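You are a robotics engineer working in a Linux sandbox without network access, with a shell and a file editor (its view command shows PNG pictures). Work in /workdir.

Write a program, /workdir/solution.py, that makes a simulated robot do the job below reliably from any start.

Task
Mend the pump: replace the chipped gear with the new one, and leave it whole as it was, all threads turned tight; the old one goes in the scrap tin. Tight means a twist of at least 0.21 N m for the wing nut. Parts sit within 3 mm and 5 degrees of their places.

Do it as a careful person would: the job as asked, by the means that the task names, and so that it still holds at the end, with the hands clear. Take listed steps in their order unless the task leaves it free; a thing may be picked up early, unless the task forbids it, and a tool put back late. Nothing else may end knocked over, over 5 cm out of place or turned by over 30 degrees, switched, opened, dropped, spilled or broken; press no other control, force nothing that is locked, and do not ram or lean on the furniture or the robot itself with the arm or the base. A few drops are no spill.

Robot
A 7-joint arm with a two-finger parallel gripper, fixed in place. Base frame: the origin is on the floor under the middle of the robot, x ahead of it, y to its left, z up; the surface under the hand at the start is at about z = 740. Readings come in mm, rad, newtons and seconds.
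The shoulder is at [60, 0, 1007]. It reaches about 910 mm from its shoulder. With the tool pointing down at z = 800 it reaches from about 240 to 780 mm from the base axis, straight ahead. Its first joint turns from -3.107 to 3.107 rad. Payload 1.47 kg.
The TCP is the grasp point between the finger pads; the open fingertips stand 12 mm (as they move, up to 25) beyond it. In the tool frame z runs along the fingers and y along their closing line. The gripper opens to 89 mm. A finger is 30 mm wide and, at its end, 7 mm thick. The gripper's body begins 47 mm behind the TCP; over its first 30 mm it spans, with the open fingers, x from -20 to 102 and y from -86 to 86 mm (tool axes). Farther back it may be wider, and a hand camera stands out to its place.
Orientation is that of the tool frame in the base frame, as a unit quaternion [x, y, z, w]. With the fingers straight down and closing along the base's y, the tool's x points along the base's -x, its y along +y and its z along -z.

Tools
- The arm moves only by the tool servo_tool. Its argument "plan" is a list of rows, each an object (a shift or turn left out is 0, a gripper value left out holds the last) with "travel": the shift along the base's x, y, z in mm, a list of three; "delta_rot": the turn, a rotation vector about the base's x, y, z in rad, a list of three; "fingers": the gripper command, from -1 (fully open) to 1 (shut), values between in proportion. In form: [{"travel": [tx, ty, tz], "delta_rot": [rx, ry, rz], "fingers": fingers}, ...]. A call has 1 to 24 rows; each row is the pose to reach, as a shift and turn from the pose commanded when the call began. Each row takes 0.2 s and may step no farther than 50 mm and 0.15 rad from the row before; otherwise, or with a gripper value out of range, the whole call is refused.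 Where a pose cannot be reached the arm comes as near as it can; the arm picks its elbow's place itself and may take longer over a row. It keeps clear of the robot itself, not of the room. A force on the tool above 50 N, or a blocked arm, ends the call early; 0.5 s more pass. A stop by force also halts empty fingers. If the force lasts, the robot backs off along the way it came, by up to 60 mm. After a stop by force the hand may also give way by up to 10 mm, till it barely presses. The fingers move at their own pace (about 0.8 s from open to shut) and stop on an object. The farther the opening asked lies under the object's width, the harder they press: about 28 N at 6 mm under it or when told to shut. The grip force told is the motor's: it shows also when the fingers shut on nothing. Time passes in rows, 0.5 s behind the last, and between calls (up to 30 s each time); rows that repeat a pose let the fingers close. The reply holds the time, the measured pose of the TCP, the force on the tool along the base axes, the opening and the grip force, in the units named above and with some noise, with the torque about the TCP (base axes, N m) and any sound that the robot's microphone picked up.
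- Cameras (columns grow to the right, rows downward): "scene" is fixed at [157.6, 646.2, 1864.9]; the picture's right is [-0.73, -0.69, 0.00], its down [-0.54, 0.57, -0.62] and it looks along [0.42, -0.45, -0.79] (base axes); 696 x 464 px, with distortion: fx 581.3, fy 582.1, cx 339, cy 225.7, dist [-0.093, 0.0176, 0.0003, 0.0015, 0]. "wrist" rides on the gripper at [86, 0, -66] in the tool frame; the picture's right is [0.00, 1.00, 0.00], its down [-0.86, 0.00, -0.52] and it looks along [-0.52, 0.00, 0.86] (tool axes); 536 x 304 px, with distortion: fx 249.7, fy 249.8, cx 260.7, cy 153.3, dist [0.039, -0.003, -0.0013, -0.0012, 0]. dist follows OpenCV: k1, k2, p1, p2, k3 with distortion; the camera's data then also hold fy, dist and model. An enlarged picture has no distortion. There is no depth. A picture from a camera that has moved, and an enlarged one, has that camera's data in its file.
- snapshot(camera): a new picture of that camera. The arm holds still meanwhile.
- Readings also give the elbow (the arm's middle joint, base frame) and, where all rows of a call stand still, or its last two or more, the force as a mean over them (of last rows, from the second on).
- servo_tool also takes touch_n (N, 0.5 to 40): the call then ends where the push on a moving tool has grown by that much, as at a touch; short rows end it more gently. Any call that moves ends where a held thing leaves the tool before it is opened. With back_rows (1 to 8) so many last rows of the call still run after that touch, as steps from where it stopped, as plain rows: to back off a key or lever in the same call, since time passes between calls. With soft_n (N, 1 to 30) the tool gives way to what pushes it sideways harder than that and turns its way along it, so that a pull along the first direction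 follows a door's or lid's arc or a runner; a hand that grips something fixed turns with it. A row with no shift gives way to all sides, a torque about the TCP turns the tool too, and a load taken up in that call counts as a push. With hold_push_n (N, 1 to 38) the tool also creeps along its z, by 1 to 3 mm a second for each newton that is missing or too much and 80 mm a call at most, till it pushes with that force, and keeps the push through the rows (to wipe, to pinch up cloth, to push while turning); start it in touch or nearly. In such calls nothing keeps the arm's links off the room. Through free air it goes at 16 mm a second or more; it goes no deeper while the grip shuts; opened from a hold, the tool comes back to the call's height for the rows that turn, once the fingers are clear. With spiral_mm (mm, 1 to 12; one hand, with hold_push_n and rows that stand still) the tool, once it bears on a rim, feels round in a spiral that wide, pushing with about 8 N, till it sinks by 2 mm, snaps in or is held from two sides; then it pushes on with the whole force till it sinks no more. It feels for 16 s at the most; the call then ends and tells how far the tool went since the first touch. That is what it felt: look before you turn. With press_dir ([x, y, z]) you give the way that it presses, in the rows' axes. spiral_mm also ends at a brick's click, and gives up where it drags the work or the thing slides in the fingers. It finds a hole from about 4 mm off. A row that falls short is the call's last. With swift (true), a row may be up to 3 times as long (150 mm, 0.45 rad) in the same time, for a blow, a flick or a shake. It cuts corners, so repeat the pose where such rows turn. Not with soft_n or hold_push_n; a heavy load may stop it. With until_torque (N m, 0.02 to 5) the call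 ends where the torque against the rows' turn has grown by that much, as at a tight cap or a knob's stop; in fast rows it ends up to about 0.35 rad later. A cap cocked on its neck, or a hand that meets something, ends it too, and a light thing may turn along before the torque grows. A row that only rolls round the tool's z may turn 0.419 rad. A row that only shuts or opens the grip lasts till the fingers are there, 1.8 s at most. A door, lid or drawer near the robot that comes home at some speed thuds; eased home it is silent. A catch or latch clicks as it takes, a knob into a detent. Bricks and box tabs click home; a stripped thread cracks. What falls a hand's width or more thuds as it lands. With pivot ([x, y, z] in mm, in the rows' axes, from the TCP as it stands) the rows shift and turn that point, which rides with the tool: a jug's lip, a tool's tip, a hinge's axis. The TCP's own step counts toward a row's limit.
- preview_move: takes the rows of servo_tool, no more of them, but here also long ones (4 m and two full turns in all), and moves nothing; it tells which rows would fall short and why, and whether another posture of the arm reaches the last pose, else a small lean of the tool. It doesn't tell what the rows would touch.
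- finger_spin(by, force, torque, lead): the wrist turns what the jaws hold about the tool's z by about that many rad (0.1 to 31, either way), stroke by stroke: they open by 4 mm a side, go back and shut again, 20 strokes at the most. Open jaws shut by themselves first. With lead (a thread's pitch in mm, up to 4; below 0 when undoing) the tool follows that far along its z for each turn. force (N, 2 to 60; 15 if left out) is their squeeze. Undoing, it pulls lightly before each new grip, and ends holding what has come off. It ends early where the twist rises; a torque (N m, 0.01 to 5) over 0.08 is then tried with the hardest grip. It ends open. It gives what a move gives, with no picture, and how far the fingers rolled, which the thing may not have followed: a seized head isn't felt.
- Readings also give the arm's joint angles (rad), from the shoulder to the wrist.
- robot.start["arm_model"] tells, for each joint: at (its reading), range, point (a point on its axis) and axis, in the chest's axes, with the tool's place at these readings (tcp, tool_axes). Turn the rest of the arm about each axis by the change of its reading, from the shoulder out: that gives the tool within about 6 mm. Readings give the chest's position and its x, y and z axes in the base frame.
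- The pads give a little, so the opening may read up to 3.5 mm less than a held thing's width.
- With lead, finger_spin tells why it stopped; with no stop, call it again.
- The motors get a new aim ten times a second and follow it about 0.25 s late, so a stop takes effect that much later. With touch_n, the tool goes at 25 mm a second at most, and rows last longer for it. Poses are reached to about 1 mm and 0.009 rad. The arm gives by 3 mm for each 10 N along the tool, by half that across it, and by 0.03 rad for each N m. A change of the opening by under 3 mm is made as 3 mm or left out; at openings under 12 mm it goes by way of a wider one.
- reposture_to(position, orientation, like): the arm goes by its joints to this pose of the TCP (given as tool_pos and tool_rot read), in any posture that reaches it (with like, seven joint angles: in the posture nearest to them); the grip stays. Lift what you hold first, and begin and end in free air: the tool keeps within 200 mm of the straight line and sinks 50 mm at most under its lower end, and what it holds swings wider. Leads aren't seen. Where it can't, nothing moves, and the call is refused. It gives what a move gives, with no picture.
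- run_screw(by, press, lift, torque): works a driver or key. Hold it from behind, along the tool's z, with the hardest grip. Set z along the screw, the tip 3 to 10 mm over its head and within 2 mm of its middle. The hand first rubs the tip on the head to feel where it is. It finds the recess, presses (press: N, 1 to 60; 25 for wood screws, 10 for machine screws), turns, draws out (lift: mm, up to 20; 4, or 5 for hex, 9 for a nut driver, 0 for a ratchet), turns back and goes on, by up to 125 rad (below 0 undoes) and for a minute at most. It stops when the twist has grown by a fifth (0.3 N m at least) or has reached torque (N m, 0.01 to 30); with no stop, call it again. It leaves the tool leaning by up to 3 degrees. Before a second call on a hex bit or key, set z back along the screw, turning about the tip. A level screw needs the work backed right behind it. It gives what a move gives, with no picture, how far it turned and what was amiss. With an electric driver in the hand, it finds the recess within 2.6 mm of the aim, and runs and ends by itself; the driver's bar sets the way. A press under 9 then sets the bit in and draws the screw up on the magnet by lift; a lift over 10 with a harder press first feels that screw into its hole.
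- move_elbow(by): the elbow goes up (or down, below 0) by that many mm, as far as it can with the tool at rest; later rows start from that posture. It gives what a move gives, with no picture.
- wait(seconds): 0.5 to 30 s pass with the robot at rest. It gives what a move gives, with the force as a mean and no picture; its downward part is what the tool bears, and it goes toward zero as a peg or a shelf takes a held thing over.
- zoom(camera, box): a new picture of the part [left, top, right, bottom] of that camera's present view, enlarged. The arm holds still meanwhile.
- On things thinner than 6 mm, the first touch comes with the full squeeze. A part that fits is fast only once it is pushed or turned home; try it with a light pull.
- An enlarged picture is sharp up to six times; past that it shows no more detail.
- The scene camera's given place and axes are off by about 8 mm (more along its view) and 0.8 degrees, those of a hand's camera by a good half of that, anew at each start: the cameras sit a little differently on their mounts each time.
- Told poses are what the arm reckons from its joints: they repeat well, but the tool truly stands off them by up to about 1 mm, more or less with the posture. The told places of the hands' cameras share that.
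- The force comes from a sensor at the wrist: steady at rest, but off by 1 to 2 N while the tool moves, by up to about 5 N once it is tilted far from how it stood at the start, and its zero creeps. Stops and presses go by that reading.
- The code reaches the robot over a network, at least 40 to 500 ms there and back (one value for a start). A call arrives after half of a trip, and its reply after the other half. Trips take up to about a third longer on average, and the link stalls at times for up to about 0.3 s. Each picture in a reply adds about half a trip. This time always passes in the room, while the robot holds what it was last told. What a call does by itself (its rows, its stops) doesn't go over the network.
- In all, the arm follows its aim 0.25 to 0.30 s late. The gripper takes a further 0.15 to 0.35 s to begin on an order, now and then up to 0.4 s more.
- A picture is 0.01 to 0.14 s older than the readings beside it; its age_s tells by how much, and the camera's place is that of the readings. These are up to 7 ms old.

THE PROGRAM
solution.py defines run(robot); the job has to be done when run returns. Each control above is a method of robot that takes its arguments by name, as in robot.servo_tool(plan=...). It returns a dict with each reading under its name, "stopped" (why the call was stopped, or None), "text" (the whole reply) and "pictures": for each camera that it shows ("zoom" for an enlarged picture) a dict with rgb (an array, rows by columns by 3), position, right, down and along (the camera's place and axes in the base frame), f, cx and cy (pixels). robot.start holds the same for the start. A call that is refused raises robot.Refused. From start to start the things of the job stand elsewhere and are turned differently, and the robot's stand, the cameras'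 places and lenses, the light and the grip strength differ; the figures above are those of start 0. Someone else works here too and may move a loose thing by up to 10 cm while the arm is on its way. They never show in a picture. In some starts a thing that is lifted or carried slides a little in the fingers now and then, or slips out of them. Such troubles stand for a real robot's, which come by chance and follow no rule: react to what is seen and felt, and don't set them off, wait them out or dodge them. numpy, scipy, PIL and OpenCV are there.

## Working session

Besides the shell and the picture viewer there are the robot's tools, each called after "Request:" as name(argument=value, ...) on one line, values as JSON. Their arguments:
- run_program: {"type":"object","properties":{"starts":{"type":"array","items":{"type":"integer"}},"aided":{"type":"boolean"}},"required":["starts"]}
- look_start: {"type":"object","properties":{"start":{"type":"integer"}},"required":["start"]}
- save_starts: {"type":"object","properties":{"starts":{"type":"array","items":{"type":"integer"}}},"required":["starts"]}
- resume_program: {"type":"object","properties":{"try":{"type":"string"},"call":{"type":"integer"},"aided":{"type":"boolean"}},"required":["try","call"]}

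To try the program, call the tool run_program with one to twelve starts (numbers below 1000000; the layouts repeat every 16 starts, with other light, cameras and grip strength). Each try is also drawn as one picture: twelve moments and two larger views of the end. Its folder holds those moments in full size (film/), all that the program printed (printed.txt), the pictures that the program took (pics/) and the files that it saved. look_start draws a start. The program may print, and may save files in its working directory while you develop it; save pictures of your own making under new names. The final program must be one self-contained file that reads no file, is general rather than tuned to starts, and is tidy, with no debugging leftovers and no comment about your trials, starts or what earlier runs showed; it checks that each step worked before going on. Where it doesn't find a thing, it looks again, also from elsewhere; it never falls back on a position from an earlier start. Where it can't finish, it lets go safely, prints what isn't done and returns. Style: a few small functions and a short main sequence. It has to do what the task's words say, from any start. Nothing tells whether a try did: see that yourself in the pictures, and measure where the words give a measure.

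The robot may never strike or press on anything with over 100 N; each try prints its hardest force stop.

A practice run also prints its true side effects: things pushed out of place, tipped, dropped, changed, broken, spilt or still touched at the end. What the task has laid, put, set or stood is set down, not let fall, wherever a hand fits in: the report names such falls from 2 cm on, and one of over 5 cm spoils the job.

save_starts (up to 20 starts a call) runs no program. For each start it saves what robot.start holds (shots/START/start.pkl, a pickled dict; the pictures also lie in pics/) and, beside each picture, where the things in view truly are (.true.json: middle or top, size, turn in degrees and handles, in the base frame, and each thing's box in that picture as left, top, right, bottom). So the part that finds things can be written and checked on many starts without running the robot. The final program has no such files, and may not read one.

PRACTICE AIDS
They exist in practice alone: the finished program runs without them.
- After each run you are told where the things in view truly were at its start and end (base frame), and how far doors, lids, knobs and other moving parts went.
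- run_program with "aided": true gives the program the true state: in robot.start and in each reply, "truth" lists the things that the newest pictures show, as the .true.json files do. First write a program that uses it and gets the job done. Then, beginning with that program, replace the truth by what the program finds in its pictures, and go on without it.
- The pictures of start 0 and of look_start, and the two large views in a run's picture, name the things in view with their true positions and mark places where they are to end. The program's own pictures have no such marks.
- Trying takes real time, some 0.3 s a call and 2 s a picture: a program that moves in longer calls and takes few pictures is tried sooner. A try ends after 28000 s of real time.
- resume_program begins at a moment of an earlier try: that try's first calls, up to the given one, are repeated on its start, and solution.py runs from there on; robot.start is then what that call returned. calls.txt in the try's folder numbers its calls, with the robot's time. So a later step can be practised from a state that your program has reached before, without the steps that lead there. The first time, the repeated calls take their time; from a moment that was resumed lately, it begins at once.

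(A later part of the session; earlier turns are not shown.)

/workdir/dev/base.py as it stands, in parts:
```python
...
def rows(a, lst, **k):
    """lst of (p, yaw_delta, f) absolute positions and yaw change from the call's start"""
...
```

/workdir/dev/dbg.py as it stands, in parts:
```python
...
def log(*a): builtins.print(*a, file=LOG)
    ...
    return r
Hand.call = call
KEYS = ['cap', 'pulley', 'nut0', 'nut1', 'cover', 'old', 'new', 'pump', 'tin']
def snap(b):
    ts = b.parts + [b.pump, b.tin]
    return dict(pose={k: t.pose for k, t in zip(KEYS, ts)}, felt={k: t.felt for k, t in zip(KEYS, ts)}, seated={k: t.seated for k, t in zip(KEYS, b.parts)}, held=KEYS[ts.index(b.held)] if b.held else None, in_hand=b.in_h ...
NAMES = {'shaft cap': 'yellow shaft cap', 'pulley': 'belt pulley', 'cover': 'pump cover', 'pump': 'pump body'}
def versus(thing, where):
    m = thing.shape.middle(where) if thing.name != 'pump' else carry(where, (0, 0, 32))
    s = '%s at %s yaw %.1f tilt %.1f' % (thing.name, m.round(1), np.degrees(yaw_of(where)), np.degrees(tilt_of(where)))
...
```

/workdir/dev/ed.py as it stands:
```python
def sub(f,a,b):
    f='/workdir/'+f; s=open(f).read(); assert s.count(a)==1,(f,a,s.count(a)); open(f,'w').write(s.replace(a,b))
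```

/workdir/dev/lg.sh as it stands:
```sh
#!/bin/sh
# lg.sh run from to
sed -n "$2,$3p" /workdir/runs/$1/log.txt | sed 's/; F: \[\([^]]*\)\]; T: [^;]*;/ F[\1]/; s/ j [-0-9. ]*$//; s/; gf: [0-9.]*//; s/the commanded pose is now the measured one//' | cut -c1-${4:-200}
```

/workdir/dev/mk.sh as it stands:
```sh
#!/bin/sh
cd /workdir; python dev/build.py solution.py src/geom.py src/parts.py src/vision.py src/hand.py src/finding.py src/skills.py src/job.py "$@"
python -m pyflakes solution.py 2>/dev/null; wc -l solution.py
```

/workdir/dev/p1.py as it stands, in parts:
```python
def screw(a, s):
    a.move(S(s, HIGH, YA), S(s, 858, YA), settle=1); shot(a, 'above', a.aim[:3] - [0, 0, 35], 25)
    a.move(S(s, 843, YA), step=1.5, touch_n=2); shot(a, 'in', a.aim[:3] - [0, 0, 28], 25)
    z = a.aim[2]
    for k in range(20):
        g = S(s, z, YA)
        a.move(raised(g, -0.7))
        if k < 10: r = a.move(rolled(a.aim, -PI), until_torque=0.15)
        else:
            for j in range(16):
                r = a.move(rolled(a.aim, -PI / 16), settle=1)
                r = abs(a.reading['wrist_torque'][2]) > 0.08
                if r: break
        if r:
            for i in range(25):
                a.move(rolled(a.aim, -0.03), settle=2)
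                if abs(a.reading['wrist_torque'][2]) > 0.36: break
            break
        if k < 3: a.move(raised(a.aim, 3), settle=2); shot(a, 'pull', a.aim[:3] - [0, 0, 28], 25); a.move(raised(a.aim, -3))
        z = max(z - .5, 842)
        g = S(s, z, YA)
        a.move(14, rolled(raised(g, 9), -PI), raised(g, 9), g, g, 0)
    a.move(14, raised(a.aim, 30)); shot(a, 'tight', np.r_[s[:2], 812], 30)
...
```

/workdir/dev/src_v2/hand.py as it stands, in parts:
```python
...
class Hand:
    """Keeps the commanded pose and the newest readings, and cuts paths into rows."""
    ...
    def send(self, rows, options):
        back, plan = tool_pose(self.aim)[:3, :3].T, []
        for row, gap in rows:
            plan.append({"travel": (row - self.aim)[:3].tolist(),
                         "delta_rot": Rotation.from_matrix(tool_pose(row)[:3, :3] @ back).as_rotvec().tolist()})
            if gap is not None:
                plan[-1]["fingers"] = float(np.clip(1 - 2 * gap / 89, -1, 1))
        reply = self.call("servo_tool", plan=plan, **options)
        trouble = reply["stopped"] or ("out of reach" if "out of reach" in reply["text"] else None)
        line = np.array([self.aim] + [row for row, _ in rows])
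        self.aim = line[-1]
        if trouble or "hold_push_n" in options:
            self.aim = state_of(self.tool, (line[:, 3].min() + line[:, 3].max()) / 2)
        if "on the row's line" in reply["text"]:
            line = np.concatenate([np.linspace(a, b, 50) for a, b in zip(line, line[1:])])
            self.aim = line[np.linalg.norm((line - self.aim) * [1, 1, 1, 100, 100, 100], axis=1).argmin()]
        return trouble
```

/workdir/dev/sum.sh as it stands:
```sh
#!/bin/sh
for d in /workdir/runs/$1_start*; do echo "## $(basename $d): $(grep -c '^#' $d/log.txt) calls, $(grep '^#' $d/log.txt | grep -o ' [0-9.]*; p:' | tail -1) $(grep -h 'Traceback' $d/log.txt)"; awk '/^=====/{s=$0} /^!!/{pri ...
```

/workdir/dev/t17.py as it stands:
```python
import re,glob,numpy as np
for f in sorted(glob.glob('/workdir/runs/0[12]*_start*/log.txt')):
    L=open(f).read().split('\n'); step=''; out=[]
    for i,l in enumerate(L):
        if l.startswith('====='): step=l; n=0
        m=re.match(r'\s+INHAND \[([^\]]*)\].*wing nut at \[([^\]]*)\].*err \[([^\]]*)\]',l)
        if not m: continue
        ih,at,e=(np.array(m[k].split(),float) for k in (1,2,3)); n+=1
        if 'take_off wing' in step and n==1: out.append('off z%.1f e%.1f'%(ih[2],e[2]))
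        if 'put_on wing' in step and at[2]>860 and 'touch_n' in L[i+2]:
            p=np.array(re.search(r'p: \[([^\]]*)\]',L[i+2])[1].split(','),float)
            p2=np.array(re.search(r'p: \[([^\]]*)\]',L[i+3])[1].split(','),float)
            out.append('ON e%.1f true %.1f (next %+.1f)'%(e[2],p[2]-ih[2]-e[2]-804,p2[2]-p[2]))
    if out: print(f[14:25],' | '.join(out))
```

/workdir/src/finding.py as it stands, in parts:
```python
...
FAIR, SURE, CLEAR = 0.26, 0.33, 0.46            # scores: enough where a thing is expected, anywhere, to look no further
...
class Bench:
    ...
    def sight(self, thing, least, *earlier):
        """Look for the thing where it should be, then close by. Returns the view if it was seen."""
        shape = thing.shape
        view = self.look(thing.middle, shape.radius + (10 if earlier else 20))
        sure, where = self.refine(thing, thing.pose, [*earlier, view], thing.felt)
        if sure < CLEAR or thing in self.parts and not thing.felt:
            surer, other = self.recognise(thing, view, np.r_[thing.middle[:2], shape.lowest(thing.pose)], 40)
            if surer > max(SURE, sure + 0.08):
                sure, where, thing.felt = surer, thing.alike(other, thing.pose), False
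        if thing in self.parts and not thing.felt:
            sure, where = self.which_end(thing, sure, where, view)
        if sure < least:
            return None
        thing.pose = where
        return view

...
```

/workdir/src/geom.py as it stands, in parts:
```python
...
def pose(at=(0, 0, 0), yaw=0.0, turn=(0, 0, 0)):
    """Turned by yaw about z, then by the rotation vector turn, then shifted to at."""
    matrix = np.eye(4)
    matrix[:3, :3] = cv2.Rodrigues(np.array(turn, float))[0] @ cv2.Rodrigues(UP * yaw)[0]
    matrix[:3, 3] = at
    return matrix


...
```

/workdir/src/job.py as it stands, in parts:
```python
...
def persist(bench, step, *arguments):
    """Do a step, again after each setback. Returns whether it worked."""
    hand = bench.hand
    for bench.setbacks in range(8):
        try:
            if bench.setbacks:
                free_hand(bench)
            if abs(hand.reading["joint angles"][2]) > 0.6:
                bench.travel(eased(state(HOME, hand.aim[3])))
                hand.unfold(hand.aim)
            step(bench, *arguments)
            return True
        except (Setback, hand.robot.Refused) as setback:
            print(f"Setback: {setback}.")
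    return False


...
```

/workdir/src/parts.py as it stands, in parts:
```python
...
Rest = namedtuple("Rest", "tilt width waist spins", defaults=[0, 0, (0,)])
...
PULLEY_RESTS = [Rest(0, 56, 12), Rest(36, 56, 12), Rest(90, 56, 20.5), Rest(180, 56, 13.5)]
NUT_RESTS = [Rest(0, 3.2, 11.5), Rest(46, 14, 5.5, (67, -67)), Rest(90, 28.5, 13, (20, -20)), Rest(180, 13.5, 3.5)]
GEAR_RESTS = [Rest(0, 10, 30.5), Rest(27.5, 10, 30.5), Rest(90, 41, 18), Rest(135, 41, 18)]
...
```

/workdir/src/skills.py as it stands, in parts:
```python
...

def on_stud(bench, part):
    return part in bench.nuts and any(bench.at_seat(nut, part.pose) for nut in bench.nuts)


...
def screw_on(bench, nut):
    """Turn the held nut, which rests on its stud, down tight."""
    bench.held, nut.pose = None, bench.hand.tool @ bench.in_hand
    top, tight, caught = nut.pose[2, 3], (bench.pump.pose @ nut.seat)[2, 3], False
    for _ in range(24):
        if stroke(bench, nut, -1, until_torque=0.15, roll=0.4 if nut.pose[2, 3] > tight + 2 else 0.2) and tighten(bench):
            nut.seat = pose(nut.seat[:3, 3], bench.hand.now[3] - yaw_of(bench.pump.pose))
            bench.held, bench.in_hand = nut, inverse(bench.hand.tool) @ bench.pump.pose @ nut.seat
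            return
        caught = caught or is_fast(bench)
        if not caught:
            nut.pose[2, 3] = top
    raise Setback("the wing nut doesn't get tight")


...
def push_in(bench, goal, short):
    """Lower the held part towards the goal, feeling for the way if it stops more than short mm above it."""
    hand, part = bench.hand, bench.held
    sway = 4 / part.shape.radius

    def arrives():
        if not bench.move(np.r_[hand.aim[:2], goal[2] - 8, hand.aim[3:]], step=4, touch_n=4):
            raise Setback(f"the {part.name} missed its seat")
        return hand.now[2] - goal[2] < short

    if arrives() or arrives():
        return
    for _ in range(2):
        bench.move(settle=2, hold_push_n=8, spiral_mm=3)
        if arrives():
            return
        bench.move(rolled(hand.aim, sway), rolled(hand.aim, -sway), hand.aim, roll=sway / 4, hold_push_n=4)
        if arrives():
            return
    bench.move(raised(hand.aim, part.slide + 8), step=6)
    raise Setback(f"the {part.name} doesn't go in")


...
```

```bash
cd /workdir; dev/lg.sh 020_start73 1004 1113 210 | grep -v 'RECOG 0.[01]\|zoom'
```

```text
    REFINE2 0.52 wing nut at [528.5  -9.5 757.9] yaw 122.2 tilt 118.7 | err [ 0.5 -0.5 -0.1] yaw 123.0 tilt 119
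    RECOG 0.35 wing nut [529.  -9. 751.] [(0.35, 173), (0.32, 173), (0.27, 97), (0.27, 87)] 0.5s wing nut at [532.1  -7.2 761.9] yaw 129.8 tilt 173.9 | err [4.1 1.8 3.9] yaw 123.0 tilt 119
!! Setback: the wing nut has moved.
#626   1141.7; p: [537.4, -3.5, 853.2] F[-1.0, 0.2, 0.0] gap: 60.8 yaw -147 lean 0
#627   1147.9; p: [585.3, 130.4, 907.8] F[-0.9, 0.0, 0.4] gap: 88.9 yaw -308 lean 0
    REFINE1f 0.52 pump at [585.9 130.  783.6] yaw 90.1 tilt 0.0 | err [ 0.9  0.  -0.4] yaw -90.0 tilt 0
    PUMP pump at [585.9 130.  783.6] yaw 90.1 tilt 0.0 | err [ 0.9  0.  -0.4] yaw -90.0 tilt 0 [-0.9 -1.2 -1.6] gear -18.7
#629   1151.6; p: [528.4, -9.4, 908.7] F[-0.8, 0.3, 0.0] gap: 88.9 yaw -219 lean 0
    REFINE1 0.52 wing nut at [528.2  -9.2 756.2] yaw 124.9 tilt 118.3 | err [ 0.2 -0.2 -1.8] yaw 123.0 tilt 119
    RECOG 0.29 wing nut [528.  -9. 752.] [(0.29, 90), (0.29, 88), (0.19, 174), (0.18, 89)] 0.5s wing nut at [529.4  -8.4 757.6] yaw 133.0 tilt 90.7 | err [ 1.4  0.6 -0.4] yaw 123.0 tilt 119
#631   1156.7; p: [536.1, -4.0, 847.1] F[-1.0, 0.0, 0.3] gap: 44.5 yaw -147 lean 0
#632   1157.6; p: [536.8, -4.1, 812.7] F[-0.6, 0.0, 0.2] gap: 44.5 yaw -147 lean 0
    REFINE2 0.50 wing nut at [528.7  -9.6 758.1] yaw 124.4 tilt 118.6 | err [ 0.7 -0.6  0.1] yaw 123.0 tilt 119
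    RECOG 0.29 wing nut [528.  -9. 750.] [(0.31, 173), (0.3, 174), (0.29, 94), (0.27, 93)] 0.4s wing nut at [531.7  -8.5 760.4] yaw 109.2 tilt 94.1 | err [3.7 0.5 2.4] yaw 123.0 tilt 119
#634   1159.5; p: [536.3, -4.1, 803.7] F[-1.0, 0.0, 0.3] gap: 44.5 yaw -147 lean 0
#635  {'touch_n': 5} 1161.6; p: [536.2, -4.2, 777.9] F[-0.8, 0.0, 0.2] gap: 44.5 yaw -147 lean 0
#636   1163.1; p: [536.2, -4.3, 778.0] F[-0.8, 0.1, 0.2] gap: 29.9 yaw -147 lean 0
#637  {'touch_n': 12} 1164.3; p: [536.3, -4.2, 785.8] F[-1.1, 0.1, 0.2] gap: 29.9 yaw -147 lean 0
#638   1165.2; p: [536.4, -4.0, 810.4] F[-0.8, 0.2, 0.0] gap: 29.9 yaw -147 lean 0
    INHAND [-18.2   0.1  15.8] pitch 117.7 wing nut at [527.9  -9.8 790.4] yaw 123.4 tilt 117.8 | err [-0.1 -0.8 -0.6] yaw 123.0 tilt 117
    SPOT [530. 384. 748.] 0.0s
#640   1168.2; p: [530.5, 166.8, 891.6] F[-0.8, 0.3, 0.2] gap: 0.0; heard: thud; stopped in row 9: the held thing left the tool;  yaw -186 lean 0
!! Setback: the wing nut slipped out of the fingers.
#641   1170.9; p: [530.2, 167.4, 930.7] F[-0.8, 0.1, 0.4] gap: 16.1 yaw -186 lean 0
#642   1174.3; p: [585.1, 130.7, 907.2] F[-1.0, 0.1, 0.0] gap: 88.9 yaw -180 lean 0
    REFINE1f 0.50 pump at [585.9 130.5 783.6] yaw 89.8 tilt 0.0 | err [ 0.9  0.5 -0.4] yaw -90.0 tilt 0
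    PUMP pump at [585.9 130.5 783.6] yaw 89.8 tilt 0.0 | err [ 0.9  0.5 -0.4] yaw -90.0 tilt 0 [-0.9 -1.2 -1.6] gear -18.7
#644   1180.2; p: [460.4, 163.7, 1007.8] F[-1.0, 0.2, 0.1] gap: 88.9 yaw -357 lean 0
    RECOG 0.62 wing nut [488. 144. 748.] [(0.62, 179), (0.62, 179), (0.62, 179), (0.21, 44)] 0.6s wing nut at [485.8 140.8 761.2] yaw 62.0 tilt 179.2 | err [-0.2 -0.2  0.2] yaw 82.0 tilt 180
#647   1184.8; p: [485.9, 140.8, 911.1] F[-1.0, 0.2, 0.2] gap: 88.9 yaw -90 lean 0
    REFINE1 0.56 wing nut at [486.5 140.8 760.8] yaw -154.8 tilt 178.5 | err [ 0.5 -0.2 -0.2] yaw 82.0 tilt 180
    RECOG 0.57 wing nut [486. 141. 752.] [(0.57, 178), (0.42, 178), (0.39, 48), (0.39, 0)] 0.6s wing nut at [486.5 140.9 761. ] yaw -170.6 tilt 178.4 | err [ 0.5 -0.1  0. ] yaw 82.0 tilt 180
    REFINE1 0.19 wing nut at [486.5 140.1 750.3] yaw 82.7 tilt 0.0 | err [  0.5  -0.9 -10.7] yaw 82.0 tilt 180
#649   1189.8; p: [491.8, 188.6, 842.2] F[-1.0, -0.1, -0.4] gap: 29.6 yaw -97 lean 29
#650   1190.7; p: [490.6, 172.5, 811.5] F[-0.9, 0.0, -0.3] gap: 29.6 yaw -97 lean 29
    REFINE2 0.59 wing nut at [486.1 141.3 761.5] yaw 168.1 tilt 178.5 | err [0.1 0.3 0.5] yaw 82.0 tilt 180
    RECOG 0.70 wing nut [486. 141. 751.] [(0.7, 178), (0.44, 179), (0.43, 177), (0.28, 178)] 0.9s wing nut at [485.6 137.9 760.1] yaw -7.9 tilt 178.1 | err [-0.4 -3.1 -0.9] yaw 82.0 tilt 180
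    REFINE1 0.13 wing nut at [485.7 137.  754.3] yaw 83.1 tilt 0.0 | err [-0.3 -4.  -6.7] yaw 82.0 tilt 180
#652   1193.1; p: [488.6, 164.0, 801.9] F[-1.1, 0.2, -0.4] gap: 29.6 yaw -97 lean 29
#653  {'touch_n': 5} 1195.0; p: [487.1, 152.5, 781.2] F[-1.1, 0.3, 0.0] gap: 29.6 yaw -97 lean 29
#654   1196.6; p: [487.0, 152.5, 781.4] F[-1.2, -0.1, 0.4] gap: 13.5 yaw -97 lean 29
#655  {'touch_n': 12} 1197.8; p: [487.2, 152.6, 788.4] F[-1.1, 0.1, -0.6] gap: 13.5 yaw -97 lean 29
#656   1198.7; p: [486.6, 151.7, 813.5] F[-0.9, 0.2, -0.7] gap: 13.5 yaw -97 lean 29
    INHAND [-6.7  0.7 16.6] pitch 151.5 wing nut at [485.7 137.9 793.2] yaw 73.9 tilt 179.0 | err [ 0.7 -3.1  0.2] yaw 82.0 tilt 180
    SPOT [630. 294. 748.] 0.0s
#658   1204.8; p: [611.3, 304.4, 900.7] F[-1.1, 0.0, 0.2] gap: 13.5 yaw -231 lean 0
#659   1208.2; p: [619.7, 313.7, 817.1] F[-1.3, 0.6, -0.6] gap: 13.5 yaw -239 lean 71
#660   1209.3; p: [618.5, 313.3, 789.5] F[-1.2, 0.3, -0.9] gap: 13.5 yaw -239 lean 71
#661  {'touch_n': 3} 1211.2; p: [618.7, 313.5, 777.9] F[-1.0, 0.1, 0.0] gap: 13.5; stopped in row 6: touch; online yaw -239 lean 71
#662   1213.1; p: [601.0, 342.7, 788.9] F[-1.2, 0.2, -1.2] gap: 29.6 yaw -239 lean 71
#663   1218.7; p: [619.3, 311.8, 907.1] F[-0.9, 0.5, 0.3] gap: 29.6 yaw -145 lean 0
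#664   1222.0; p: [628.7, 293.6, 917.5] F[-1.1, 0.4, 0.3] gap: 88.4 yaw -90 lean 0
    REFINE1 0.03 wing nut at [630.1 293.6 767.2] yaw 120.2 tilt 81.1 | err [ 19.1 -21.4   4.2] yaw 60.0 tilt 46
    RECOG 0.64 wing nut [629. 294. 754.] [(0.64, 44), (0.64, 44), (0.39, 169), (0.33, 177)] 0.5s wing nut at [612.1 315.1 763.5] yaw -112.3 tilt 44.9 | err [1.1 0.1 0.5] yaw 60.0 tilt 46
#666   1224.0; p: [611.2, 315.4, 913.3] F[-1.1, 0.3, 0.2] gap: 88.4 yaw -90 lean 0
    REFINE1 0.58 wing nut at [612.  315.  762.9] yaw 67.6 tilt 45.4 | err [ 1.   0.  -0.1] yaw 60.0 tilt 46
    RECOG 0.58 wing nut [612. 315. 752.] [(0.58, 45), (0.58, 45), (0.57, 45), (0.35, 175)] 0.5s wing nut at [612.  315.  762.9] yaw -112.4 tilt 45.5 | err [ 1.   0.  -0.1] yaw 60.0 tilt 46
#668   1227.5; p: [612.1, 318.9, 858.1] F[-1.1, 0.2, 0.1] gap: 29.9 yaw -90 lean 0
#669   1228.7; p: [611.0, 318.4, 823.3] F[-1.1, 0.2, 0.0] gap: 29.9 yaw -90 lean 0
    REFINE2 0.57 wing nut at [611.8 314.7 762.5] yaw 67.5 tilt 45.6 | err [ 0.8 -0.3 -0.5] yaw 60.0 tilt 46
    RECOG 0.60 wing nut [612. 315. 752.] [(0.6, 43), (0.6, 42), (0.33, 174), (0.32, 178)] 0.7s wing nut at [611.7 314.5 761.9] yaw -112.7 tilt 43.0 | err [ 0.7 -0.5 -1.1] yaw 60.0 tilt 46
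#671   1230.8; p: [611.4, 318.4, 813.3] F[-1.1, 0.2, 0.2] gap: 29.9 yaw -90 lean 0
#672  {'touch_n': 5} 1233.3; p: [611.7, 317.9, 777.1] F[-1.4, 0.3, 0.1] gap: 29.9 yaw -90 lean 0
#673   1234.9; p: [611.6, 318.0, 777.3] F[-1.2, 0.2, 0.1] gap: 12.7 yaw -90 lean 0
#674  {'touch_n': 12} 1236.0; p: [611.7, 318.1, 785.3] F[-1.0, 0.3, -0.3] gap: 12.7 yaw -90 lean 0
#675   1237.8; p: [611.2, 318.5, 809.9] F[-1.2, 0.5, -0.1] gap: 12.7 yaw -90 lean 0
    INHAND [-9.   0.5 20.3] pitch 43.5 wing nut at [611.3 315.7 796.2] yaw 71.7 tilt 43.6 | err [0.3 0.7 1.2] yaw 64.0 tilt 46
    SPOT [630. 294. 748.] 0.0s
#677   1241.8; p: [633.0, 288.5, 822.4] F[-0.9, 0.3, 0.2] gap: 12.7 yaw -61 lean 38
#678   1243.0; p: [633.3, 288.5, 795.2] F[-1.0, 0.6, 0.1] gap: 12.7 yaw -61 lean 38
#679  {'touch_n': 3} 1245.0; p: [632.9, 288.3, 781.6] F[-1.2, 0.6, 1.0] gap: 12.7; stopped in row 7: touch; online yaw -61 lean 38
#680   1247.0; p: [645.0, 269.4, 809.6] F[-1.2, 0.9, -0.2] gap: 28.9 yaw -61 lean 38
#681   1252.2; p: [628.9, 293.3, 919.7] F[-1.2, 0.5, 0.1] gap: 88.9 yaw -90 lean 0
    REFINE1 0.59 wing nut at [629.5 291.  759.4] yaw 99.9 tilt 0.0 | err [ 0.5 -1.  -1.6] yaw 100.0 tilt 0
    RECOG 0.59 wing nut [629. 293. 759.] [(0.59, 0), (0.59, 0), (0.23, 175), (0.18, 47)] 0.9s wing nut at [629.5 291.1 759.9] yaw 99.9 tilt 0.0 | err [ 0.5 -0.9 -1.1] yaw 100.0 tilt 0
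    REFINE1 0.20 wing nut at [629.6 291.1 769.3] yaw 159.9 tilt 178.1 | err [ 0.6 -0.9  8.3] yaw 100.0 tilt 0
#683   1256.5; p: [629.0, 291.0, 856.3] F[-1.0, 0.4, 0.1] gap: 19.2 yaw -80 lean 0
#684   1258.3; p: [629.4, 290.7, 821.9] F[-0.9, 0.5, -0.2] gap: 19.2 yaw -80 lean 0
    REFINE2 0.58 wing nut at [629.5 291.6 761.6] yaw 99.8 tilt 0.0 | err [ 0.5 -0.4  0.6] yaw 100.0 tilt 0
    RECOG 0.70 wing nut [629. 291. 750.] [(0.7, 0), (0.7, 0), (0.51, 178), (0.47, 177)] 0.9s wing nut at [629.6 290.8 760.4] yaw 99.9 tilt 0.0 | err [ 0.6 -1.2 -0.6] yaw 100.0 tilt 0
    REFINE1 0.24 wing nut at [629.7 290.4 767.7] yaw -38.9 tilt 176.5 | err [ 0.7 -1.6  6.7] yaw 100.0 tilt 0
#686   1261.6; p: [629.8, 290.9, 812.2] F[-1.1, 0.4, 0.0] gap: 19.2 yaw -80 lean 0
#687  {'touch_n': 5} 1263.5; p: [628.8, 290.6, 788.2] F[-0.9, 0.4, -0.1] gap: 19.2 yaw -80 lean 0
#688   1265.0; p: [628.8, 290.7, 788.4] F[-1.0, 0.5, 0.1] gap: 3.1 yaw -80 lean 0
#689  {'touch_n': 12} 1266.2; p: [629.3, 291.0, 796.8] F[-0.9, 0.4, -0.4] gap: 3.1 yaw -80 lean 0
#690   1267.3; p: [629.3, 291.2, 821.1] F[-1.0, 0.4, 0.1] gap: 3.1 yaw -80 lean 0
    INHAND [ 0.1  0.3 36.8] pitch 0.0 wing nut at [629.6 291.3 793.3] yaw 100.6 tilt 0.2 | err [ 0.6 -0.7 -0.7] yaw 100.0 tilt 1
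#692   1269.6; p: [599.5, 150.8, 902.8] F[-1.2, 1.1, -0.1] gap: 0.0; heard: thud; stopped in row 7: the held thing left the tool;  yaw -87 lean 0
!! Setback: the wing nut slipped out of the fingers.
===== free_hand
#693   1271.8; p: [599.5, 150.4, 942.9] F[-1.2, 0.7, -0.2] gap: 16.1 yaw -87 lean 0
#694   1272.9; p: [598.6, 151.0, 1022.7] F[-1.5, 0.7, 0.0] gap: 16.1 yaw -87 lean 0
!! Not done: fit the wing nut, fit the wing nut, fit the pulley, fit the shaft cap.
```

```bash
cd /workdir/dev; export PYTHONDONTWRITEBYTECODE=1; cat > t9.py <<'E'
from ed import sub
sub('src/parts.py','''NUT_RESTS = [Rest(0, 3.2, 11.5), Rest(46, 14, 5.5, (67, -67)), Rest(90, 28.5, 13, (20, -20)), Rest(180, 13.5, 3.5)]''',
'''NUT_RESTS = [Rest(0, 3.2, 11.5), Rest(46, 14, 5.5, (67, -67)), Rest(90, 28.5, 13, (20, -20)), Rest(119, 29.2, 13),
             Rest(180, 13.5, 3.5)]''')
sub('src/finding.py','surer > max(SURE, sure + 0.08):','surer > max(SURE, sure + (0.16 if earlier else 0.08)):')
sub('src/hand.py','''        if trouble or "hold_push_n" in options:
''','''        adrift = np.linalg.norm((self.now - self.aim)[:3]) > 3 > np.linalg.norm(reply["ft_force"])
        if trouble or adrift or "hold_push_n" in options:
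''')
sub('src/skills.py','''    def arrives():
        if not''','''    def arrives(slack=0.0):
        if not''')
sub('src/skills.py','goal[2] < short\n','goal[2] < short + slack\n')
sub('src/skills.py','''spiral_mm=3)
        if arrives():''','''spiral_mm=3)
        if arrives(1.5):''')
sub('src/skills.py','''hold_push_n=4)
        if arrives():''','''hold_push_n=4)
        if arrives(1.5):''')
sub('src/skills.py','''    top, tight, caught = nut.pose[2, 3], (bench.pump.pose @ nut.seat)[2, 3], False
    for _ in range(24):
''','''    tight, caught = (bench.pump.pose @ nut.seat)[2, 3], False
    for _ in range(24):
        if not caught:
            nut.pose[2, 3] = tight + THREAD
''')
sub('src/skills.py','''        if not caught:
            nut.pose[2, 3] = top
''','')
sub('src/skills.py','''def on_stud(bench, part):''','''THREAD = 6.3                                    # how high over its seat a nut begins to bite


def on_stud(bench, part):''')
sub('src/job.py','range(8):','range(16):')
sub('dev/dbg.py','''Hand.call = call
''','''Hand.call = call
_send = Hand.send
def send(self, rows, options):
    t = _send(self, rows, options); off = (self.now - rows[-1][0])[:3]
    if not t and 'hold_push_n' not in options and np.linalg.norm(off) > 1.5: log('    OFF %.1f' % np.linalg.norm(off), off.round(1))
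    return t
Hand.send = send
''')
E
python t9.py; ./mk.sh dev/dbg.py; sed -n '/^def screw_on/,/^# ---/p' ../src/skills.py
```

```text
1340 solution.py
def screw_on(bench, nut):
    """Turn the held nut, which rests on its stud, down tight."""
    bench.held, nut.pose = None, bench.hand.tool @ bench.in_hand
    tight, caught = (bench.pump.pose @ nut.seat)[2, 3], False
    for _ in range(24):
        if not caught:
            nut.pose[2, 3] = tight + THREAD
        if stroke(bench, nut, -1, until_torque=0.15, roll=0.4 if nut.pose[2, 3] > tight + 2 else 0.2) and tighten(bench):
            nut.seat = pose(nut.seat[:3, 3], bench.hand.now[3] - yaw_of(bench.pump.pose))
            bench.held, bench.in_hand = nut, inverse(bench.hand.tool) @ bench.pump.pose @ nut.seat
            return
        caught = caught or is_fast(bench)
    raise Setback("the wing nut doesn't get tight")


# ---------------------------------------------------------------- fitting
```

Request:
run_program(starts=[73,72,80,81,82,83,84,85], aided=true)

```text
start 73: the program ran to its end; ended at 1171 s after 541 calls; force stops 0; side effects: none; picture: runs/021_start73/film.png
truly, at the start (base frame, mm): new gear middle [511.0, -129.0, 774.0], turned -90.0 degrees; pump cover middle [585.0, 130.0, 804.0], turned -90.0 degrees; belt pulley middle [585.0, 148.0, 828.0], turned -90.0 degrees; wing nut middle [585.0, 182.0, 813.0], turned -90.0 degrees; wing nut middle [585.0, 78.0, 813.0], turned -90.0 degrees; yellow shaft cap middle [585.0, 148.0, 851.0], turned -90.0 degrees; tin top [690.0, -120.0, 756.0], turned -90.0 degrees; scrap tin middle [690.0, -120.0, 767.0], turned -90.0 degrees; pump body middle [585.0, 130.0, 784.0], turned -90.0 degrees; pump parts board middle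 [625.0, 130.0, 751.0], turned -90.0 degrees
truly, at the end (base frame, mm): pump cover middle [585.0, 130.0, 804.0], turned -90.0 degrees; belt pulley middle [585.0, 148.0, 828.0], turned -69.0 degrees; wing nut middle [585.0, 182.0, 813.0], turned -54.0 degrees; wing nut middle [585.0, 78.0, 813.0], turned -5.0 degrees; yellow shaft cap middle [585.0, 148.0, 851.0], turned -91.0 degrees; chipped gear middle [691.0, -119.0, 778.0], turned -72.0 degrees; tin top [690.0, -120.0, 756.0], turned -90.0 degrees; pump body middle [585.0, 130.0, 784.0], turned -90.0 degrees; pump parts board middle [625.0, 130.0, 751.0], turned -90.0 degrees; gear pump leaflet middle [895.0, 130.0, 873.0], turned -90.0 degrees
Setback: the wing nut slipped out of the fingers.
Setback: the wing nut slipped out of the fingers.
Setback: the wing nut has moved.
Setback: the pulley slipped out of the fingers.
The pump is mended.

start 72: the program ran to its end; ended at 1103 s after 512 calls; force stops 0; side effects: none; picture: runs/021_start72/film.png
truly, at the start (base frame, mm): new gear middle [539.0, 5.0, 774.0], turned 38.0 degrees; pump cover middle [635.0, 280.0, 804.0], turned -90.0 degrees; belt pulley middle [635.0, 298.0, 828.0], turned -90.0 degrees; wing nut middle [635.0, 332.0, 813.0], turned -90.0 degrees; wing nut middle [635.0, 228.0, 813.0], turned -90.0 degrees; yellow shaft cap middle [635.0, 298.0, 851.0], turned -90.0 degrees; tin top [740.0, 30.0, 756.0], turned -90.0 degrees
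truly, at the end (base frame, mm): pump cover middle [635.0, 280.0, 804.0], turned -90.0 degrees; belt pulley middle [635.0, 298.0, 828.0], turned -88.0 degrees; wing nut middle [635.0, 332.0, 813.0], turned -124.0 degrees; wing nut middle [634.0, 228.0, 813.0], turned -167.0 degrees; yellow shaft cap middle [635.0, 297.0, 851.0], turned -89.0 degrees; chipped gear middle [741.0, 30.0, 778.0], turned -72.0 degrees; tin top [740.0, 30.0, 756.0], turned -90.0 degrees; pump body middle [634.0, 280.0, 784.0], turned -90.0 degrees; pump parts board middle [675.0, 280.0, 751.0], turned -90.0 degrees
Setback: the wing nut slipped out of the fingers.
Setback: the wing nut has moved.
The pump is mended.

start 80: the program ran to its end; ended at 994 s after 455 calls; force stops 0; side effects: none; picture: runs/021_start80/film.png
truly, at the start (base frame, mm): new gear middle [545.0, -81.0, 774.0], turned -129.0 degrees; pump cover middle [585.0, 180.0, 804.0], turned -90.0 degrees; belt pulley middle [585.0, 198.0, 828.0], turned -90.0 degrees; wing nut middle [585.0, 232.0, 813.0], turned -90.0 degrees; wing nut middle [585.0, 128.0, 813.0], turned -90.0 degrees; yellow shaft cap middle [585.0, 198.0, 851.0], turned -90.0 degrees; tin top [690.0, -70.0, 756.0], turned -90.0 degrees; khaki work shorts middle [379.0, -544.0, 775.0], its own corners (two of the hem, then the upper outer ends) [[365.0, -592.0, 741.0], [486.0, -584.0, 741.0], [496.0, -476.0, 744.0], [347.0, -452.0, 743.0]], the middle of its top edge [451.0, -522.0, 741.0], 17% lying open
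truly, at the end (base frame, mm): pump cover middle [585.0, 180.0, 804.0], turned -90.0 degrees; belt pulley middle [585.0, 198.0, 828.0], turned -98.0 degrees; wing nut middle [585.0, 232.0, 813.0], turned -123.0 degrees; wing nut middle [585.0, 128.0, 813.0], turned 58.0 degrees; yellow shaft cap middle [585.0, 198.0, 851.0], turned -89.0 degrees; chipped gear middle [690.0, -69.0, 778.0], turned -72.0 degrees; tin top [690.0, -70.0, 756.0], turned -90.0 degrees; pump body middle [585.0, 180.0, 784.0], turned -90.0 degrees; pump parts board middle [625.0, 180.0, 751.0], turned -90.0 degrees; gear pump leaflet middle [893.0, 167.0, 873.0], turned -90.0 degrees
The pump is mended.

start 81: the program ran to its end; ended at 1365 s after 591 calls; force stops 0; side effects: none; picture: runs/021_start81/film.png
truly, at the start (base frame, mm): new gear middle [553.0, 68.0, 773.0], turned 121.0 degrees; pump cover middle [635.0, 230.0, 804.0], turned -90.0 degrees; belt pulley middle [635.0, 248.0, 828.0], turned -90.0 degrees; wing nut middle [635.0, 282.0, 813.0], turned -90.0 degrees; wing nut middle [635.0, 178.0, 813.0], turned -90.0 degrees; yellow shaft cap middle [635.0, 248.0, 851.0], turned -90.0 degrees; tin top [740.0, -20.0, 756.0], turned -90.0 degrees; pump body middle [635.0, 230.0, 784.0], turned -90.0 degrees
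truly, at the end (base frame, mm): pump cover middle [635.0, 230.0, 804.0], turned -90.0 degrees; belt pulley middle [635.0, 248.0, 828.0], turned -91.0 degrees; wing nut middle [635.0, 282.0, 813.0], turned -125.0 degrees; wing nut middle [635.0, 178.0, 813.0], turned 53.0 degrees; yellow shaft cap middle [635.0, 248.0, 851.0], turned -89.0 degrees; chipped gear middle [740.0, -19.0, 778.0], turned -72.0 degrees; tin top [740.0, -20.0, 756.0], turned -90.0 degrees; pump body middle [635.0, 230.0, 784.0], turned -90.0 degrees; pump parts board middle [675.0, 230.0, 751.0], turned -90.0 degrees; gear pump leaflet middle [948.0, 263.0, 873.0], turned -89.0 degrees
Setback: the wing nut slipped out of the fingers.
Setback: the cover slipped out of the fingers.
Setback: something is in the way at the cover.
Setback: something is in the way at the cover.
Setback: something is in the way at the cover.
Setback: something is in the way at the cover.
Setback: the new gear doesn't go in.
The pump is mended.

start 82: the program ran to its end; ended at 970 s after 448 calls; force stops 0; side effects: none; picture: runs/021_start82/film.png
truly, at the start (base frame, mm): new gear middle [559.0, 151.0, 774.0], turned 44.0 degrees; pump cover middle [585.0, 280.0, 804.0], turned -90.0 degrees; belt pulley middle [585.0, 298.0, 828.0], turned -90.0 degrees; wing nut middle [585.0, 332.0, 813.0], turned -90.0 degrees; wing nut middle [585.0, 228.0, 813.0], turned -90.0 degrees; yellow shaft cap middle [585.0, 298.0, 851.0], turned -90.0 degrees; tin top [645.0, 37.0, 756.0], turned 86.0 degrees; pump body middle [585.0, 280.0, 784.0], turned -90.0 degrees; pump parts board middle [625.0, 280.0, 751.0], turned -90.0 degrees
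truly, at the end (base frame, mm): pump cover middle [584.0, 280.0, 804.0], turned -90.0 degrees; belt pulley middle [584.0, 298.0, 828.0], turned -91.0 degrees; wing nut middle [583.0, 332.0, 813.0], turned -125.0 degrees; wing nut middle [584.0, 228.0, 813.0], turned 55.0 degrees; yellow shaft cap middle [584.0, 298.0, 851.0], turned -89.0 degrees; chipped gear middle [645.0, 38.0, 778.0], turned -75.0 degrees; tin top [645.0, 38.0, 756.0], turned 86.0 degrees; pump body middle [584.0, 280.0, 784.0], turned -89.0 degrees; pump parts board middle [625.0, 281.0, 751.0], turned -90.0 degrees; gear pump leaflet middle [895.0, 276.0, 873.0], turned -90.0 degrees; scrap tin middle [645.0, 38.0, 767.0], turned 86.0 degrees
The pump is mended.

start 83: the program ran to its end; ended at 972 s after 460 calls; force stops 0; side effects: none; picture: runs/021_start83/film.png
truly, at the start (base frame, mm): new gear middle [493.0, -83.0, 774.0], turned -66.0 degrees; pump cover middle [585.0, 180.0, 804.0], turned -90.0 degrees; belt pulley middle [585.0, 198.0, 828.0], turned -90.0 degrees; wing nut middle [585.0, 232.0, 813.0], turned -90.0 degrees; wing nut middle [585.0, 128.0, 813.0], turned -90.0 degrees; yellow shaft cap middle [585.0, 198.0, 851.0], turned -90.0 degrees; tin top [690.0, -70.0, 756.0], turned -90.0 degrees; pump body middle [585.0, 180.0, 784.0], turned -90.0 degrees
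truly, at the end (base frame, mm): pump cover middle [584.0, 180.0, 804.0], turned -91.0 degrees; belt pulley middle [584.0, 198.0, 828.0], turned -90.0 degrees; wing nut middle [584.0, 232.0, 813.0], turned -125.0 degrees; wing nut middle [584.0, 128.0, 813.0], turned 52.0 degrees; yellow shaft cap middle [584.0, 197.0, 851.0], turned -91.0 degrees; chipped gear middle [689.0, -70.0, 778.0], turned -72.0 degrees; tin top [690.0, -70.0, 756.0], turned -90.0 degrees; pump body middle [584.0, 180.0, 784.0], turned -90.0 degrees; pump parts board middle [625.0, 180.0, 751.0], turned -90.0 degrees; gear pump leaflet middle [895.0, 180.0, 873.0], turned -90.0 degrees
The pump is mended.

start 84: the program ran to its end; ended at 939 s after 450 calls; force stops 0; side effects: none; picture: runs/021_start84/film.png
truly, at the start (base frame, mm): new gear middle [517.0, -2.0, 774.0], turned -36.0 degrees; pump cover middle [585.0, 280.0, 804.0], turned -90.0 degrees; belt pulley middle [585.0, 298.0, 828.0], turned -90.0 degrees; wing nut middle [585.0, 332.0, 813.0], turned -90.0 degrees; wing nut middle [585.0, 228.0, 813.0], turned -90.0 degrees; yellow shaft cap middle [585.0, 298.0, 851.0], turned -90.0 degrees; tin top [690.0, 30.0, 756.0], turned -90.0 degrees; pump body middle [585.0, 280.0, 784.0], turned -90.0 degrees; pump parts board middle [625.0, 280.0, 751.0], turned -90.0 degrees
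truly, at the end (base frame, mm): pump cover middle [585.0, 280.0, 804.0], turned -90.0 degrees; belt pulley middle [585.0, 298.0, 828.0], turned -91.0 degrees; wing nut middle [585.0, 332.0, 813.0], turned -125.0 degrees; wing nut middle [585.0, 228.0, 813.0], turned 52.0 degrees; yellow shaft cap middle [585.0, 298.0, 851.0], turned -88.0 degrees; chipped gear middle [691.0, 31.0, 778.0], turned -77.0 degrees; tin top [690.0, 30.0, 756.0], turned -90.0 degrees; pump body middle [585.0, 280.0, 784.0], turned -90.0 degrees; pump parts board middle [625.0, 280.0, 751.0], turned -90.0 degrees; gear pump leaflet middle [900.0, 279.0, 873.0], turned -90.0 degrees
The pump is mended.

start 85: the program ran to its end; ended at 1059 s after 448 calls; force stops 0; side effects: none; picture: runs/021_start85/film.png
truly, at the start (base frame, mm): new gear middle [535.0, -93.0, 774.0], turned -109.0 degrees; pump cover middle [585.0, 180.0, 804.0], turned -90.0 degrees; belt pulley middle [585.0, 198.0, 828.0], turned -90.0 degrees; wing nut middle [585.0, 232.0, 813.0], turned -90.0 degrees; wing nut middle [585.0, 128.0, 813.0], turned -90.0 degrees; yellow shaft cap middle [585.0, 198.0, 851.0], turned -90.0 degrees; tin top [690.0, -70.0, 756.0], turned -90.0 degrees; pump body middle [585.0, 180.0, 784.0], turned -90.0 degrees; pump parts board middle [625.0, 180.0, 751.0], turned -90.0 degrees; scrap tin middle [690.0, -70.0, 767.0], turned -90.0 degrees
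truly, at the end (base frame, mm): pump cover middle [583.0, 179.0, 804.0], turned -90.0 degrees; belt pulley middle [583.0, 197.0, 828.0], turned -90.0 degrees; wing nut middle [584.0, 231.0, 813.0], turned -127.0 degrees; wing nut middle [583.0, 127.0, 813.0], turned 53.0 degrees; yellow shaft cap middle [583.0, 197.0, 851.0], turned -90.0 degrees; chipped gear middle [689.0, -69.0, 778.0], turned -73.0 degrees; tin top [690.0, -70.0, 756.0], turned -90.0 degrees; pump body middle [584.0, 179.0, 784.0], turned -90.0 degrees; pump parts board middle [625.0, 180.0, 751.0], turned -90.0 degrees; gear pump leaflet middle [895.0, 180.0, 873.0], turned -90.0 degrees
The pump is mended.
```

```bash
cd /workdir; dev/sum.sh 021; grep -h OFF runs/021_start*/log.txt | awk '{print $2}' | sort -n | uniq -c | tail -20; grep -h -B1 'OFF [2-9]\.[5-9]\|OFF [3-9]\|OFF [0-9][0-9]' runs/021_start*/log.txt | cut -c1-200 | head -60; python dev/t17.py | grep ^021
```

```text
## 021_start72: 512 calls,  1102.7; p: 
248 take_off wing nut !! Setback: the wing nut slipped out of the fingers.
437 put_on wing nut !! Setback: the wing nut has moved.
714 free_hand !! The pump is mended.
 [take_off shaft cap: pop ] [take_off wing nut: ] [put_on shaft cap: ]
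## 021_start73: 541 calls,  1171.0; p: 
419 put_on wing nut !! Setback: the wing nut slipped out of the fingers.
526 put_on wing nut !! Setback: the wing nut slipped out of the fingers.
559 put_on wing nut !! Setback: the wing nut has moved.
662 put_on pulley !! Setback: the pulley slipped out of the fingers.
745 free_hand !! The pump is mended.
 [take_off shaft cap: pop ] [put_on wing nut: ] [put_on shaft cap: ]
## 021_start80: 455 calls,  993.9; p: 
600 free_hand !! The pump is mended.
 [take_off shaft cap: pop ] [put_on shaft cap: ]
## 021_start81: 591 calls,  1365.2; p: 
172 take_off wing nut !! Setback: the wing nut slipped out of the fingers.
291 take_off cover !! Setback: the cover slipped out of the fingers.
313 take_off cover !! Setback: something is in the way at the cover.
334 take_off cover !! Setback: something is in the way at the cover.
354 take_off cover !! Setback: something is in the way at the cover.
373 take_off cover !! Setback: something is in the way at the cover.
524 put_on new gear !! Setback: the new gear doesn't go in.
834 free_hand !! The pump is mended.
 [take_off shaft cap: pop ] [take_off wing nut: ] [put_on shaft cap: ]
## 021_start82: 448 calls,  969.4; p: 
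605 free_hand !! The pump is mended.
 [take_off shaft cap: pop ] [put_on shaft cap: ]
## 021_start83: 460 calls,  971.5; p: 
630 free_hand !! The pump is mended.
 [take_off shaft cap: pop ] [put_on shaft cap: ]
## 021_start84: 450 calls,  939.4; p: 
599 free_hand !! The pump is mended.
 [take_off shaft cap: pop ] [put_on shaft cap: ]
## 021_start85: 448 calls,  1059.3; p: 
600 free_hand !! The pump is mended.
 [take_off shaft cap: pop ] [put_on shaft cap: ]
      7 2.2
      7 2.3
      7 2.4
      7 2.5
      9 2.6
     12 2.7
      6 2.8
     13 2.9
      6 3.0
      6 3.1
      4 3.2
      2 3.3
      6 3.4
      2 3.5
      3 3.6
      1 3.7
      2 3.8
      1 4.1
      2 4.3
      1 8.0
#105   215.4; p: [634.8, 332.6, 844.5]; F: [0.3, 2.7, -4.9]; T: [0.07, 0.0, -0.02]; gap: 3.2; gf: 25.6 yaw -50 lean 0 j 0.4 0.8 0.2 1.2 -0.1 1.1 -1.7
    OFF 2.5 [-0.6  0.7 -2.3]
--
#109   223.7; p: [634.2, 333.4, 845.5]; F: [-0.3, 2.6, -2.7]; T: [0.07, -0.05, -0.03]; gap: 3.2; gf: 25.5 yaw -50 lean 0 j 0.4 0.8 0.2 1.2 -0.1 1.1 -1.7
    OFF 2.7 [-1.2  1.5 -1.8]
--
#113   232.4; p: [634.6, 333.1, 845.3]; F: [0.3, 3.1, -5.1]; T: [0.08, 0.02, 0.0]; gap: 3.2; gf: 25.6 yaw -50 lean 0 j 0.4 0.8 0.1 1.2 -0.1 1.1 -1.7
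    OFF 2.9 [-0.8  1.2 -2.5]
--
#161   345.4; p: [635.3, 228.3, 844.4]; F: [3.3, -1.4, -3.4]; T: [-0.11, -0.14, -0.02]; gap: 3.2; gf: 25.6 yaw -58 lean 0 j 0.1 0.6 0.3 1.5 -0.2 1.0 -1.6
    OFF 2.9 [ 0.3 -0.5 -2.9]
--
#165   354.1; p: [635.2, 228.2, 845.2]; F: [3.2, -0.1, -3.1]; T: [0.0, -0.06, 0.0]; gap: 3.2; gf: 25.5 yaw -59 lean 0 j 0.1 0.6 0.3 1.5 -0.2 1.0 -1.6
    OFF 2.7 [ 0.2 -0.6 -2.6]
--
#169   362.7; p: [635.3, 228.0, 845.5]; F: [2.6, -0.8, -4.3]; T: [-0.02, 0.0, -0.03]; gap: 3.2; gf: 25.4 yaw -58 lean 0 j 0.1 0.7 0.3 1.5 -0.2 1.0 -1.6
    OFF 2.9 [ 0.3 -0.8 -2.8]
--
#360   759.0; p: [634.5, 229.1, 846.2]; F: [3.9, 3.3, -4.5]; T: [0.07, -0.07, 0.01]; gap: 3.2; gf: 25.8 yaw -242 lean 0 j 0.3 0.6 0.1 1.5 -0.1 1.0 1.5
    OFF 3.7 [ 0.5  1.6 -3.3]
--
#422   908.3; p: [634.9, 332.6, 846.7]; F: [0.3, 2.8, -4.9]; T: [0.05, 0.06, 0.02]; gap: 3.2; gf: 25.5 yaw -234 lean 0 j 0.6 0.8 -0.1 1.2 0.1 1.1 1.4
    OFF 3.4 [-0.4  1.6 -3. ]
--
#503   1086.9; p: [634.9, 297.8, 871.3]; F: [3.4, 1.0, -4.7]; T: [0.03, -0.17, -0.03]; gap: 21.6; gf: 27.8 yaw -89 lean 0 j 0.2 0.7 0.4 1.3 -0.3 1.1 -0.9
    OFF 2.9 [ 0.1  0.2 -2.9]
--
#505  {'touch_n': 12} 1089.2; p: [635.0, 297.8, 871.2]; F: [-1.4, -2.9, 9.2]; T: [-0.09, 0.04, -0.02]; gap: 21.6; gf: 28.2 yaw -89 lean 0 j 0.2 0.7 0.4 1.3 -0.3 1.1 -0.9
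    OFF 8.0 [0.2 0.2 8. ]
--
#116   242.2; p: [584.4, 182.9, 844.0]; F: [-0.1, 2.8, -2.8]; T: [0.04, -0.02, -0.03]; gap: 3.1; gf: 25.2 yaw -61 lean 0 j -0.0 0.5 0.4 1.8 -0.2 0.9 -1.6
    OFF 3.1 [-1.1  1.4 -2.5]
--
#120   251.1; p: [585.0, 182.1, 844.6]; F: [-0.7, 2.5, -4.0]; T: [0.01, -0.06, 0.04]; gap: 3.1; gf: 25.5 yaw -61 lean 0 j -0.0 0.5 0.4 1.8 -0.2 0.9 -1.6
    OFF 2.5 [-0.5  0.6 -2.4]
--
#124   260.3; p: [585.0, 182.6, 845.3]; F: [0.3, 3.0, -2.0]; T: [0.07, -0.01, -0.03]; gap: 3.1; gf: 25.5 yaw -61 lean 0 j -0.1 0.5 0.4 1.8 -0.2 0.9 -1.6
    OFF 2.5 [-0.5  1.1 -2.2]
--
#128   269.6; p: [585.0, 181.9, 845.2]; F: [0.6, 2.9, -4.9]; T: [0.05, -0.04, -0.02]; gap: 3.1; gf: 25.1 yaw -61 lean 0 j -0.1 0.5 0.5 1.8 -0.3 0.9 -1.6
    OFF 2.9 [-0.5  0.4 -2.8]
--
#168   367.3; p: [585.1, 78.0, 843.8]; F: [2.7, 0.3, -5.9]; T: [0.05, -0.08, -0.02]; gap: 3.1; gf: 25.4 yaw -72 lean 0 j -0.4 0.4 0.6 2.0 -0.3 0.9 -1.5
    OFF 2.7 [-0.4 -0.1 -2.7]
--
#176   385.0; p: [585.5, 77.4, 844.7]; F: [1.8, 0.0, -7.2]; T: [0.09, -0.02, 0.01]; gap: 3.1; gf: 25.6 yaw -72 lean 0 j -0.5 0.4 0.7 1.9 -0.3 0.9 -1.5
    OFF 2.8 [ 0.  -0.7 -2.8]
--
#330   708.5; p: [584.9, 78.0, 845.7]; F: [4.8, 2.0, -6.4]; T: [0.03, -0.21, 0.02]; gap: 3.1; gf: 25.8 yaw -255 lean 0 j -0.8 0.6 1.0 1.9 -0.6 1.0 1.9
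    OFF 3.5 [-0.1  0.2 -3.5]
--
#433   940.9; p: [584.7, 182.1, 845.8]; F: [0.3, 3.5, -7.1]; T: [-0.04, -0.15, 0.04]; gap: 3.1; gf: 25.4 yaw -245 lean 0 j 0.1 0.4 0.3 1.8 -0.1 0.9 1.6
    OFF 3.8 [-0.8  0.8 -3.6]
--
#532   1155.6; p: [585.4, 147.4, 871.4]; F: [-0.9, 0.2, -4.1]; T: [-0.03, -0.16, 0.01]; gap: 22.1; gf: 28.3 yaw -92 lean 0 j 0.5 0.4 -0.2 1.9 0.1 0.9 -1.3
    OFF 2.9 [ 0.  -0.4 -2.9]
--
#110   232.1; p: [584.7, 231.3, 843.3]; F: [2.7, 2.0, -5.6]; T: [-0.1, -0.02, -0.02]; gap: 3.1; gf: 25.4 yaw -56 lean 0 j 0.1 0.5 0.3 1.8 -0.2 0.9 -1.6
    OFF 3.2 [-0.6 -0.2 -3.1]
--
021_start72 off z36.0 e-0.1 | off z35.8 e-0.1 | ON e1.8 true 11.6 (next +0.0) | ON e1.2 true 6.0 (next +0.0)
021_start73 off z36.8 e-0.5 | off z37.0 e-1.1 | ON e0.2 true 5.9 (next +0.5) | ON e-0.1 true 5.9 (next -0.6)
021_start80 off z35.7 e-0.9 | off z35.6 e-0.9 | ON e0.1 true 5.6 (next +0.4) | ON e-0.9 true 5.3 (next -0.3)
021_start81 off z37.5 e-1.1 | off z35.0 e-0.5 | ON e0.1 true 6.4 (next +0.1) | ON e0.1 true 6.7 (next -0.3)
021_start82 off z36.6 e-1.0 | off z36.4 e-1.7 | ON e-1.4 true 6.0 (next +1.0) | ON e-0.2 true 6.7 (next -0.3)
021_start83 off z35.2 e-0.2 | off z35.1 e-1.1 | ON e-0.3 true 5.6 (next -1.0) | ON e-0.7 true 6.8 (next -0.3)
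021_start84 off z36.1 e0.4 | off z35.7 e-0.7 | ON e-0.0 true 10.8 (next -4.5) | ON e-0.0 true 6.4 (next -0.4)
021_start85 off z36.0 e-0.3 | off z35.6 e0.5 | ON e0.7 true 5.7 (next -2.9) | ON e0.3 true 6.3 (next -0.6)
```

```bash
cd /workdir; grep -n '=====\|^!!' runs/021_start81/log.txt
```

```text
2:===== calibrate
34:===== survey
62:===== take_off shaft cap
87:===== take_off pulley
111:===== take_off wing nut
172:!! Setback: the wing nut slipped out of the fingers.
205:===== take_off wing nut
269:===== take_off cover
291:!! Setback: the cover slipped out of the fingers.
313:!! Setback: something is in the way at the cover.
334:!! Setback: something is in the way at the cover.
354:!! Setback: something is in the way at the cover.
373:!! Setback: something is in the way at the cover.
406:===== scrap chipped gear
445:===== put_on new gear
524:!! Setback: the new gear doesn't go in.
578:===== put_on cover
614:===== put_on wing nut
686:===== put_on wing nut
759:===== put_on pulley
792:===== put_on shaft cap
831:===== free_hand
834:!! The pump is mended.
```

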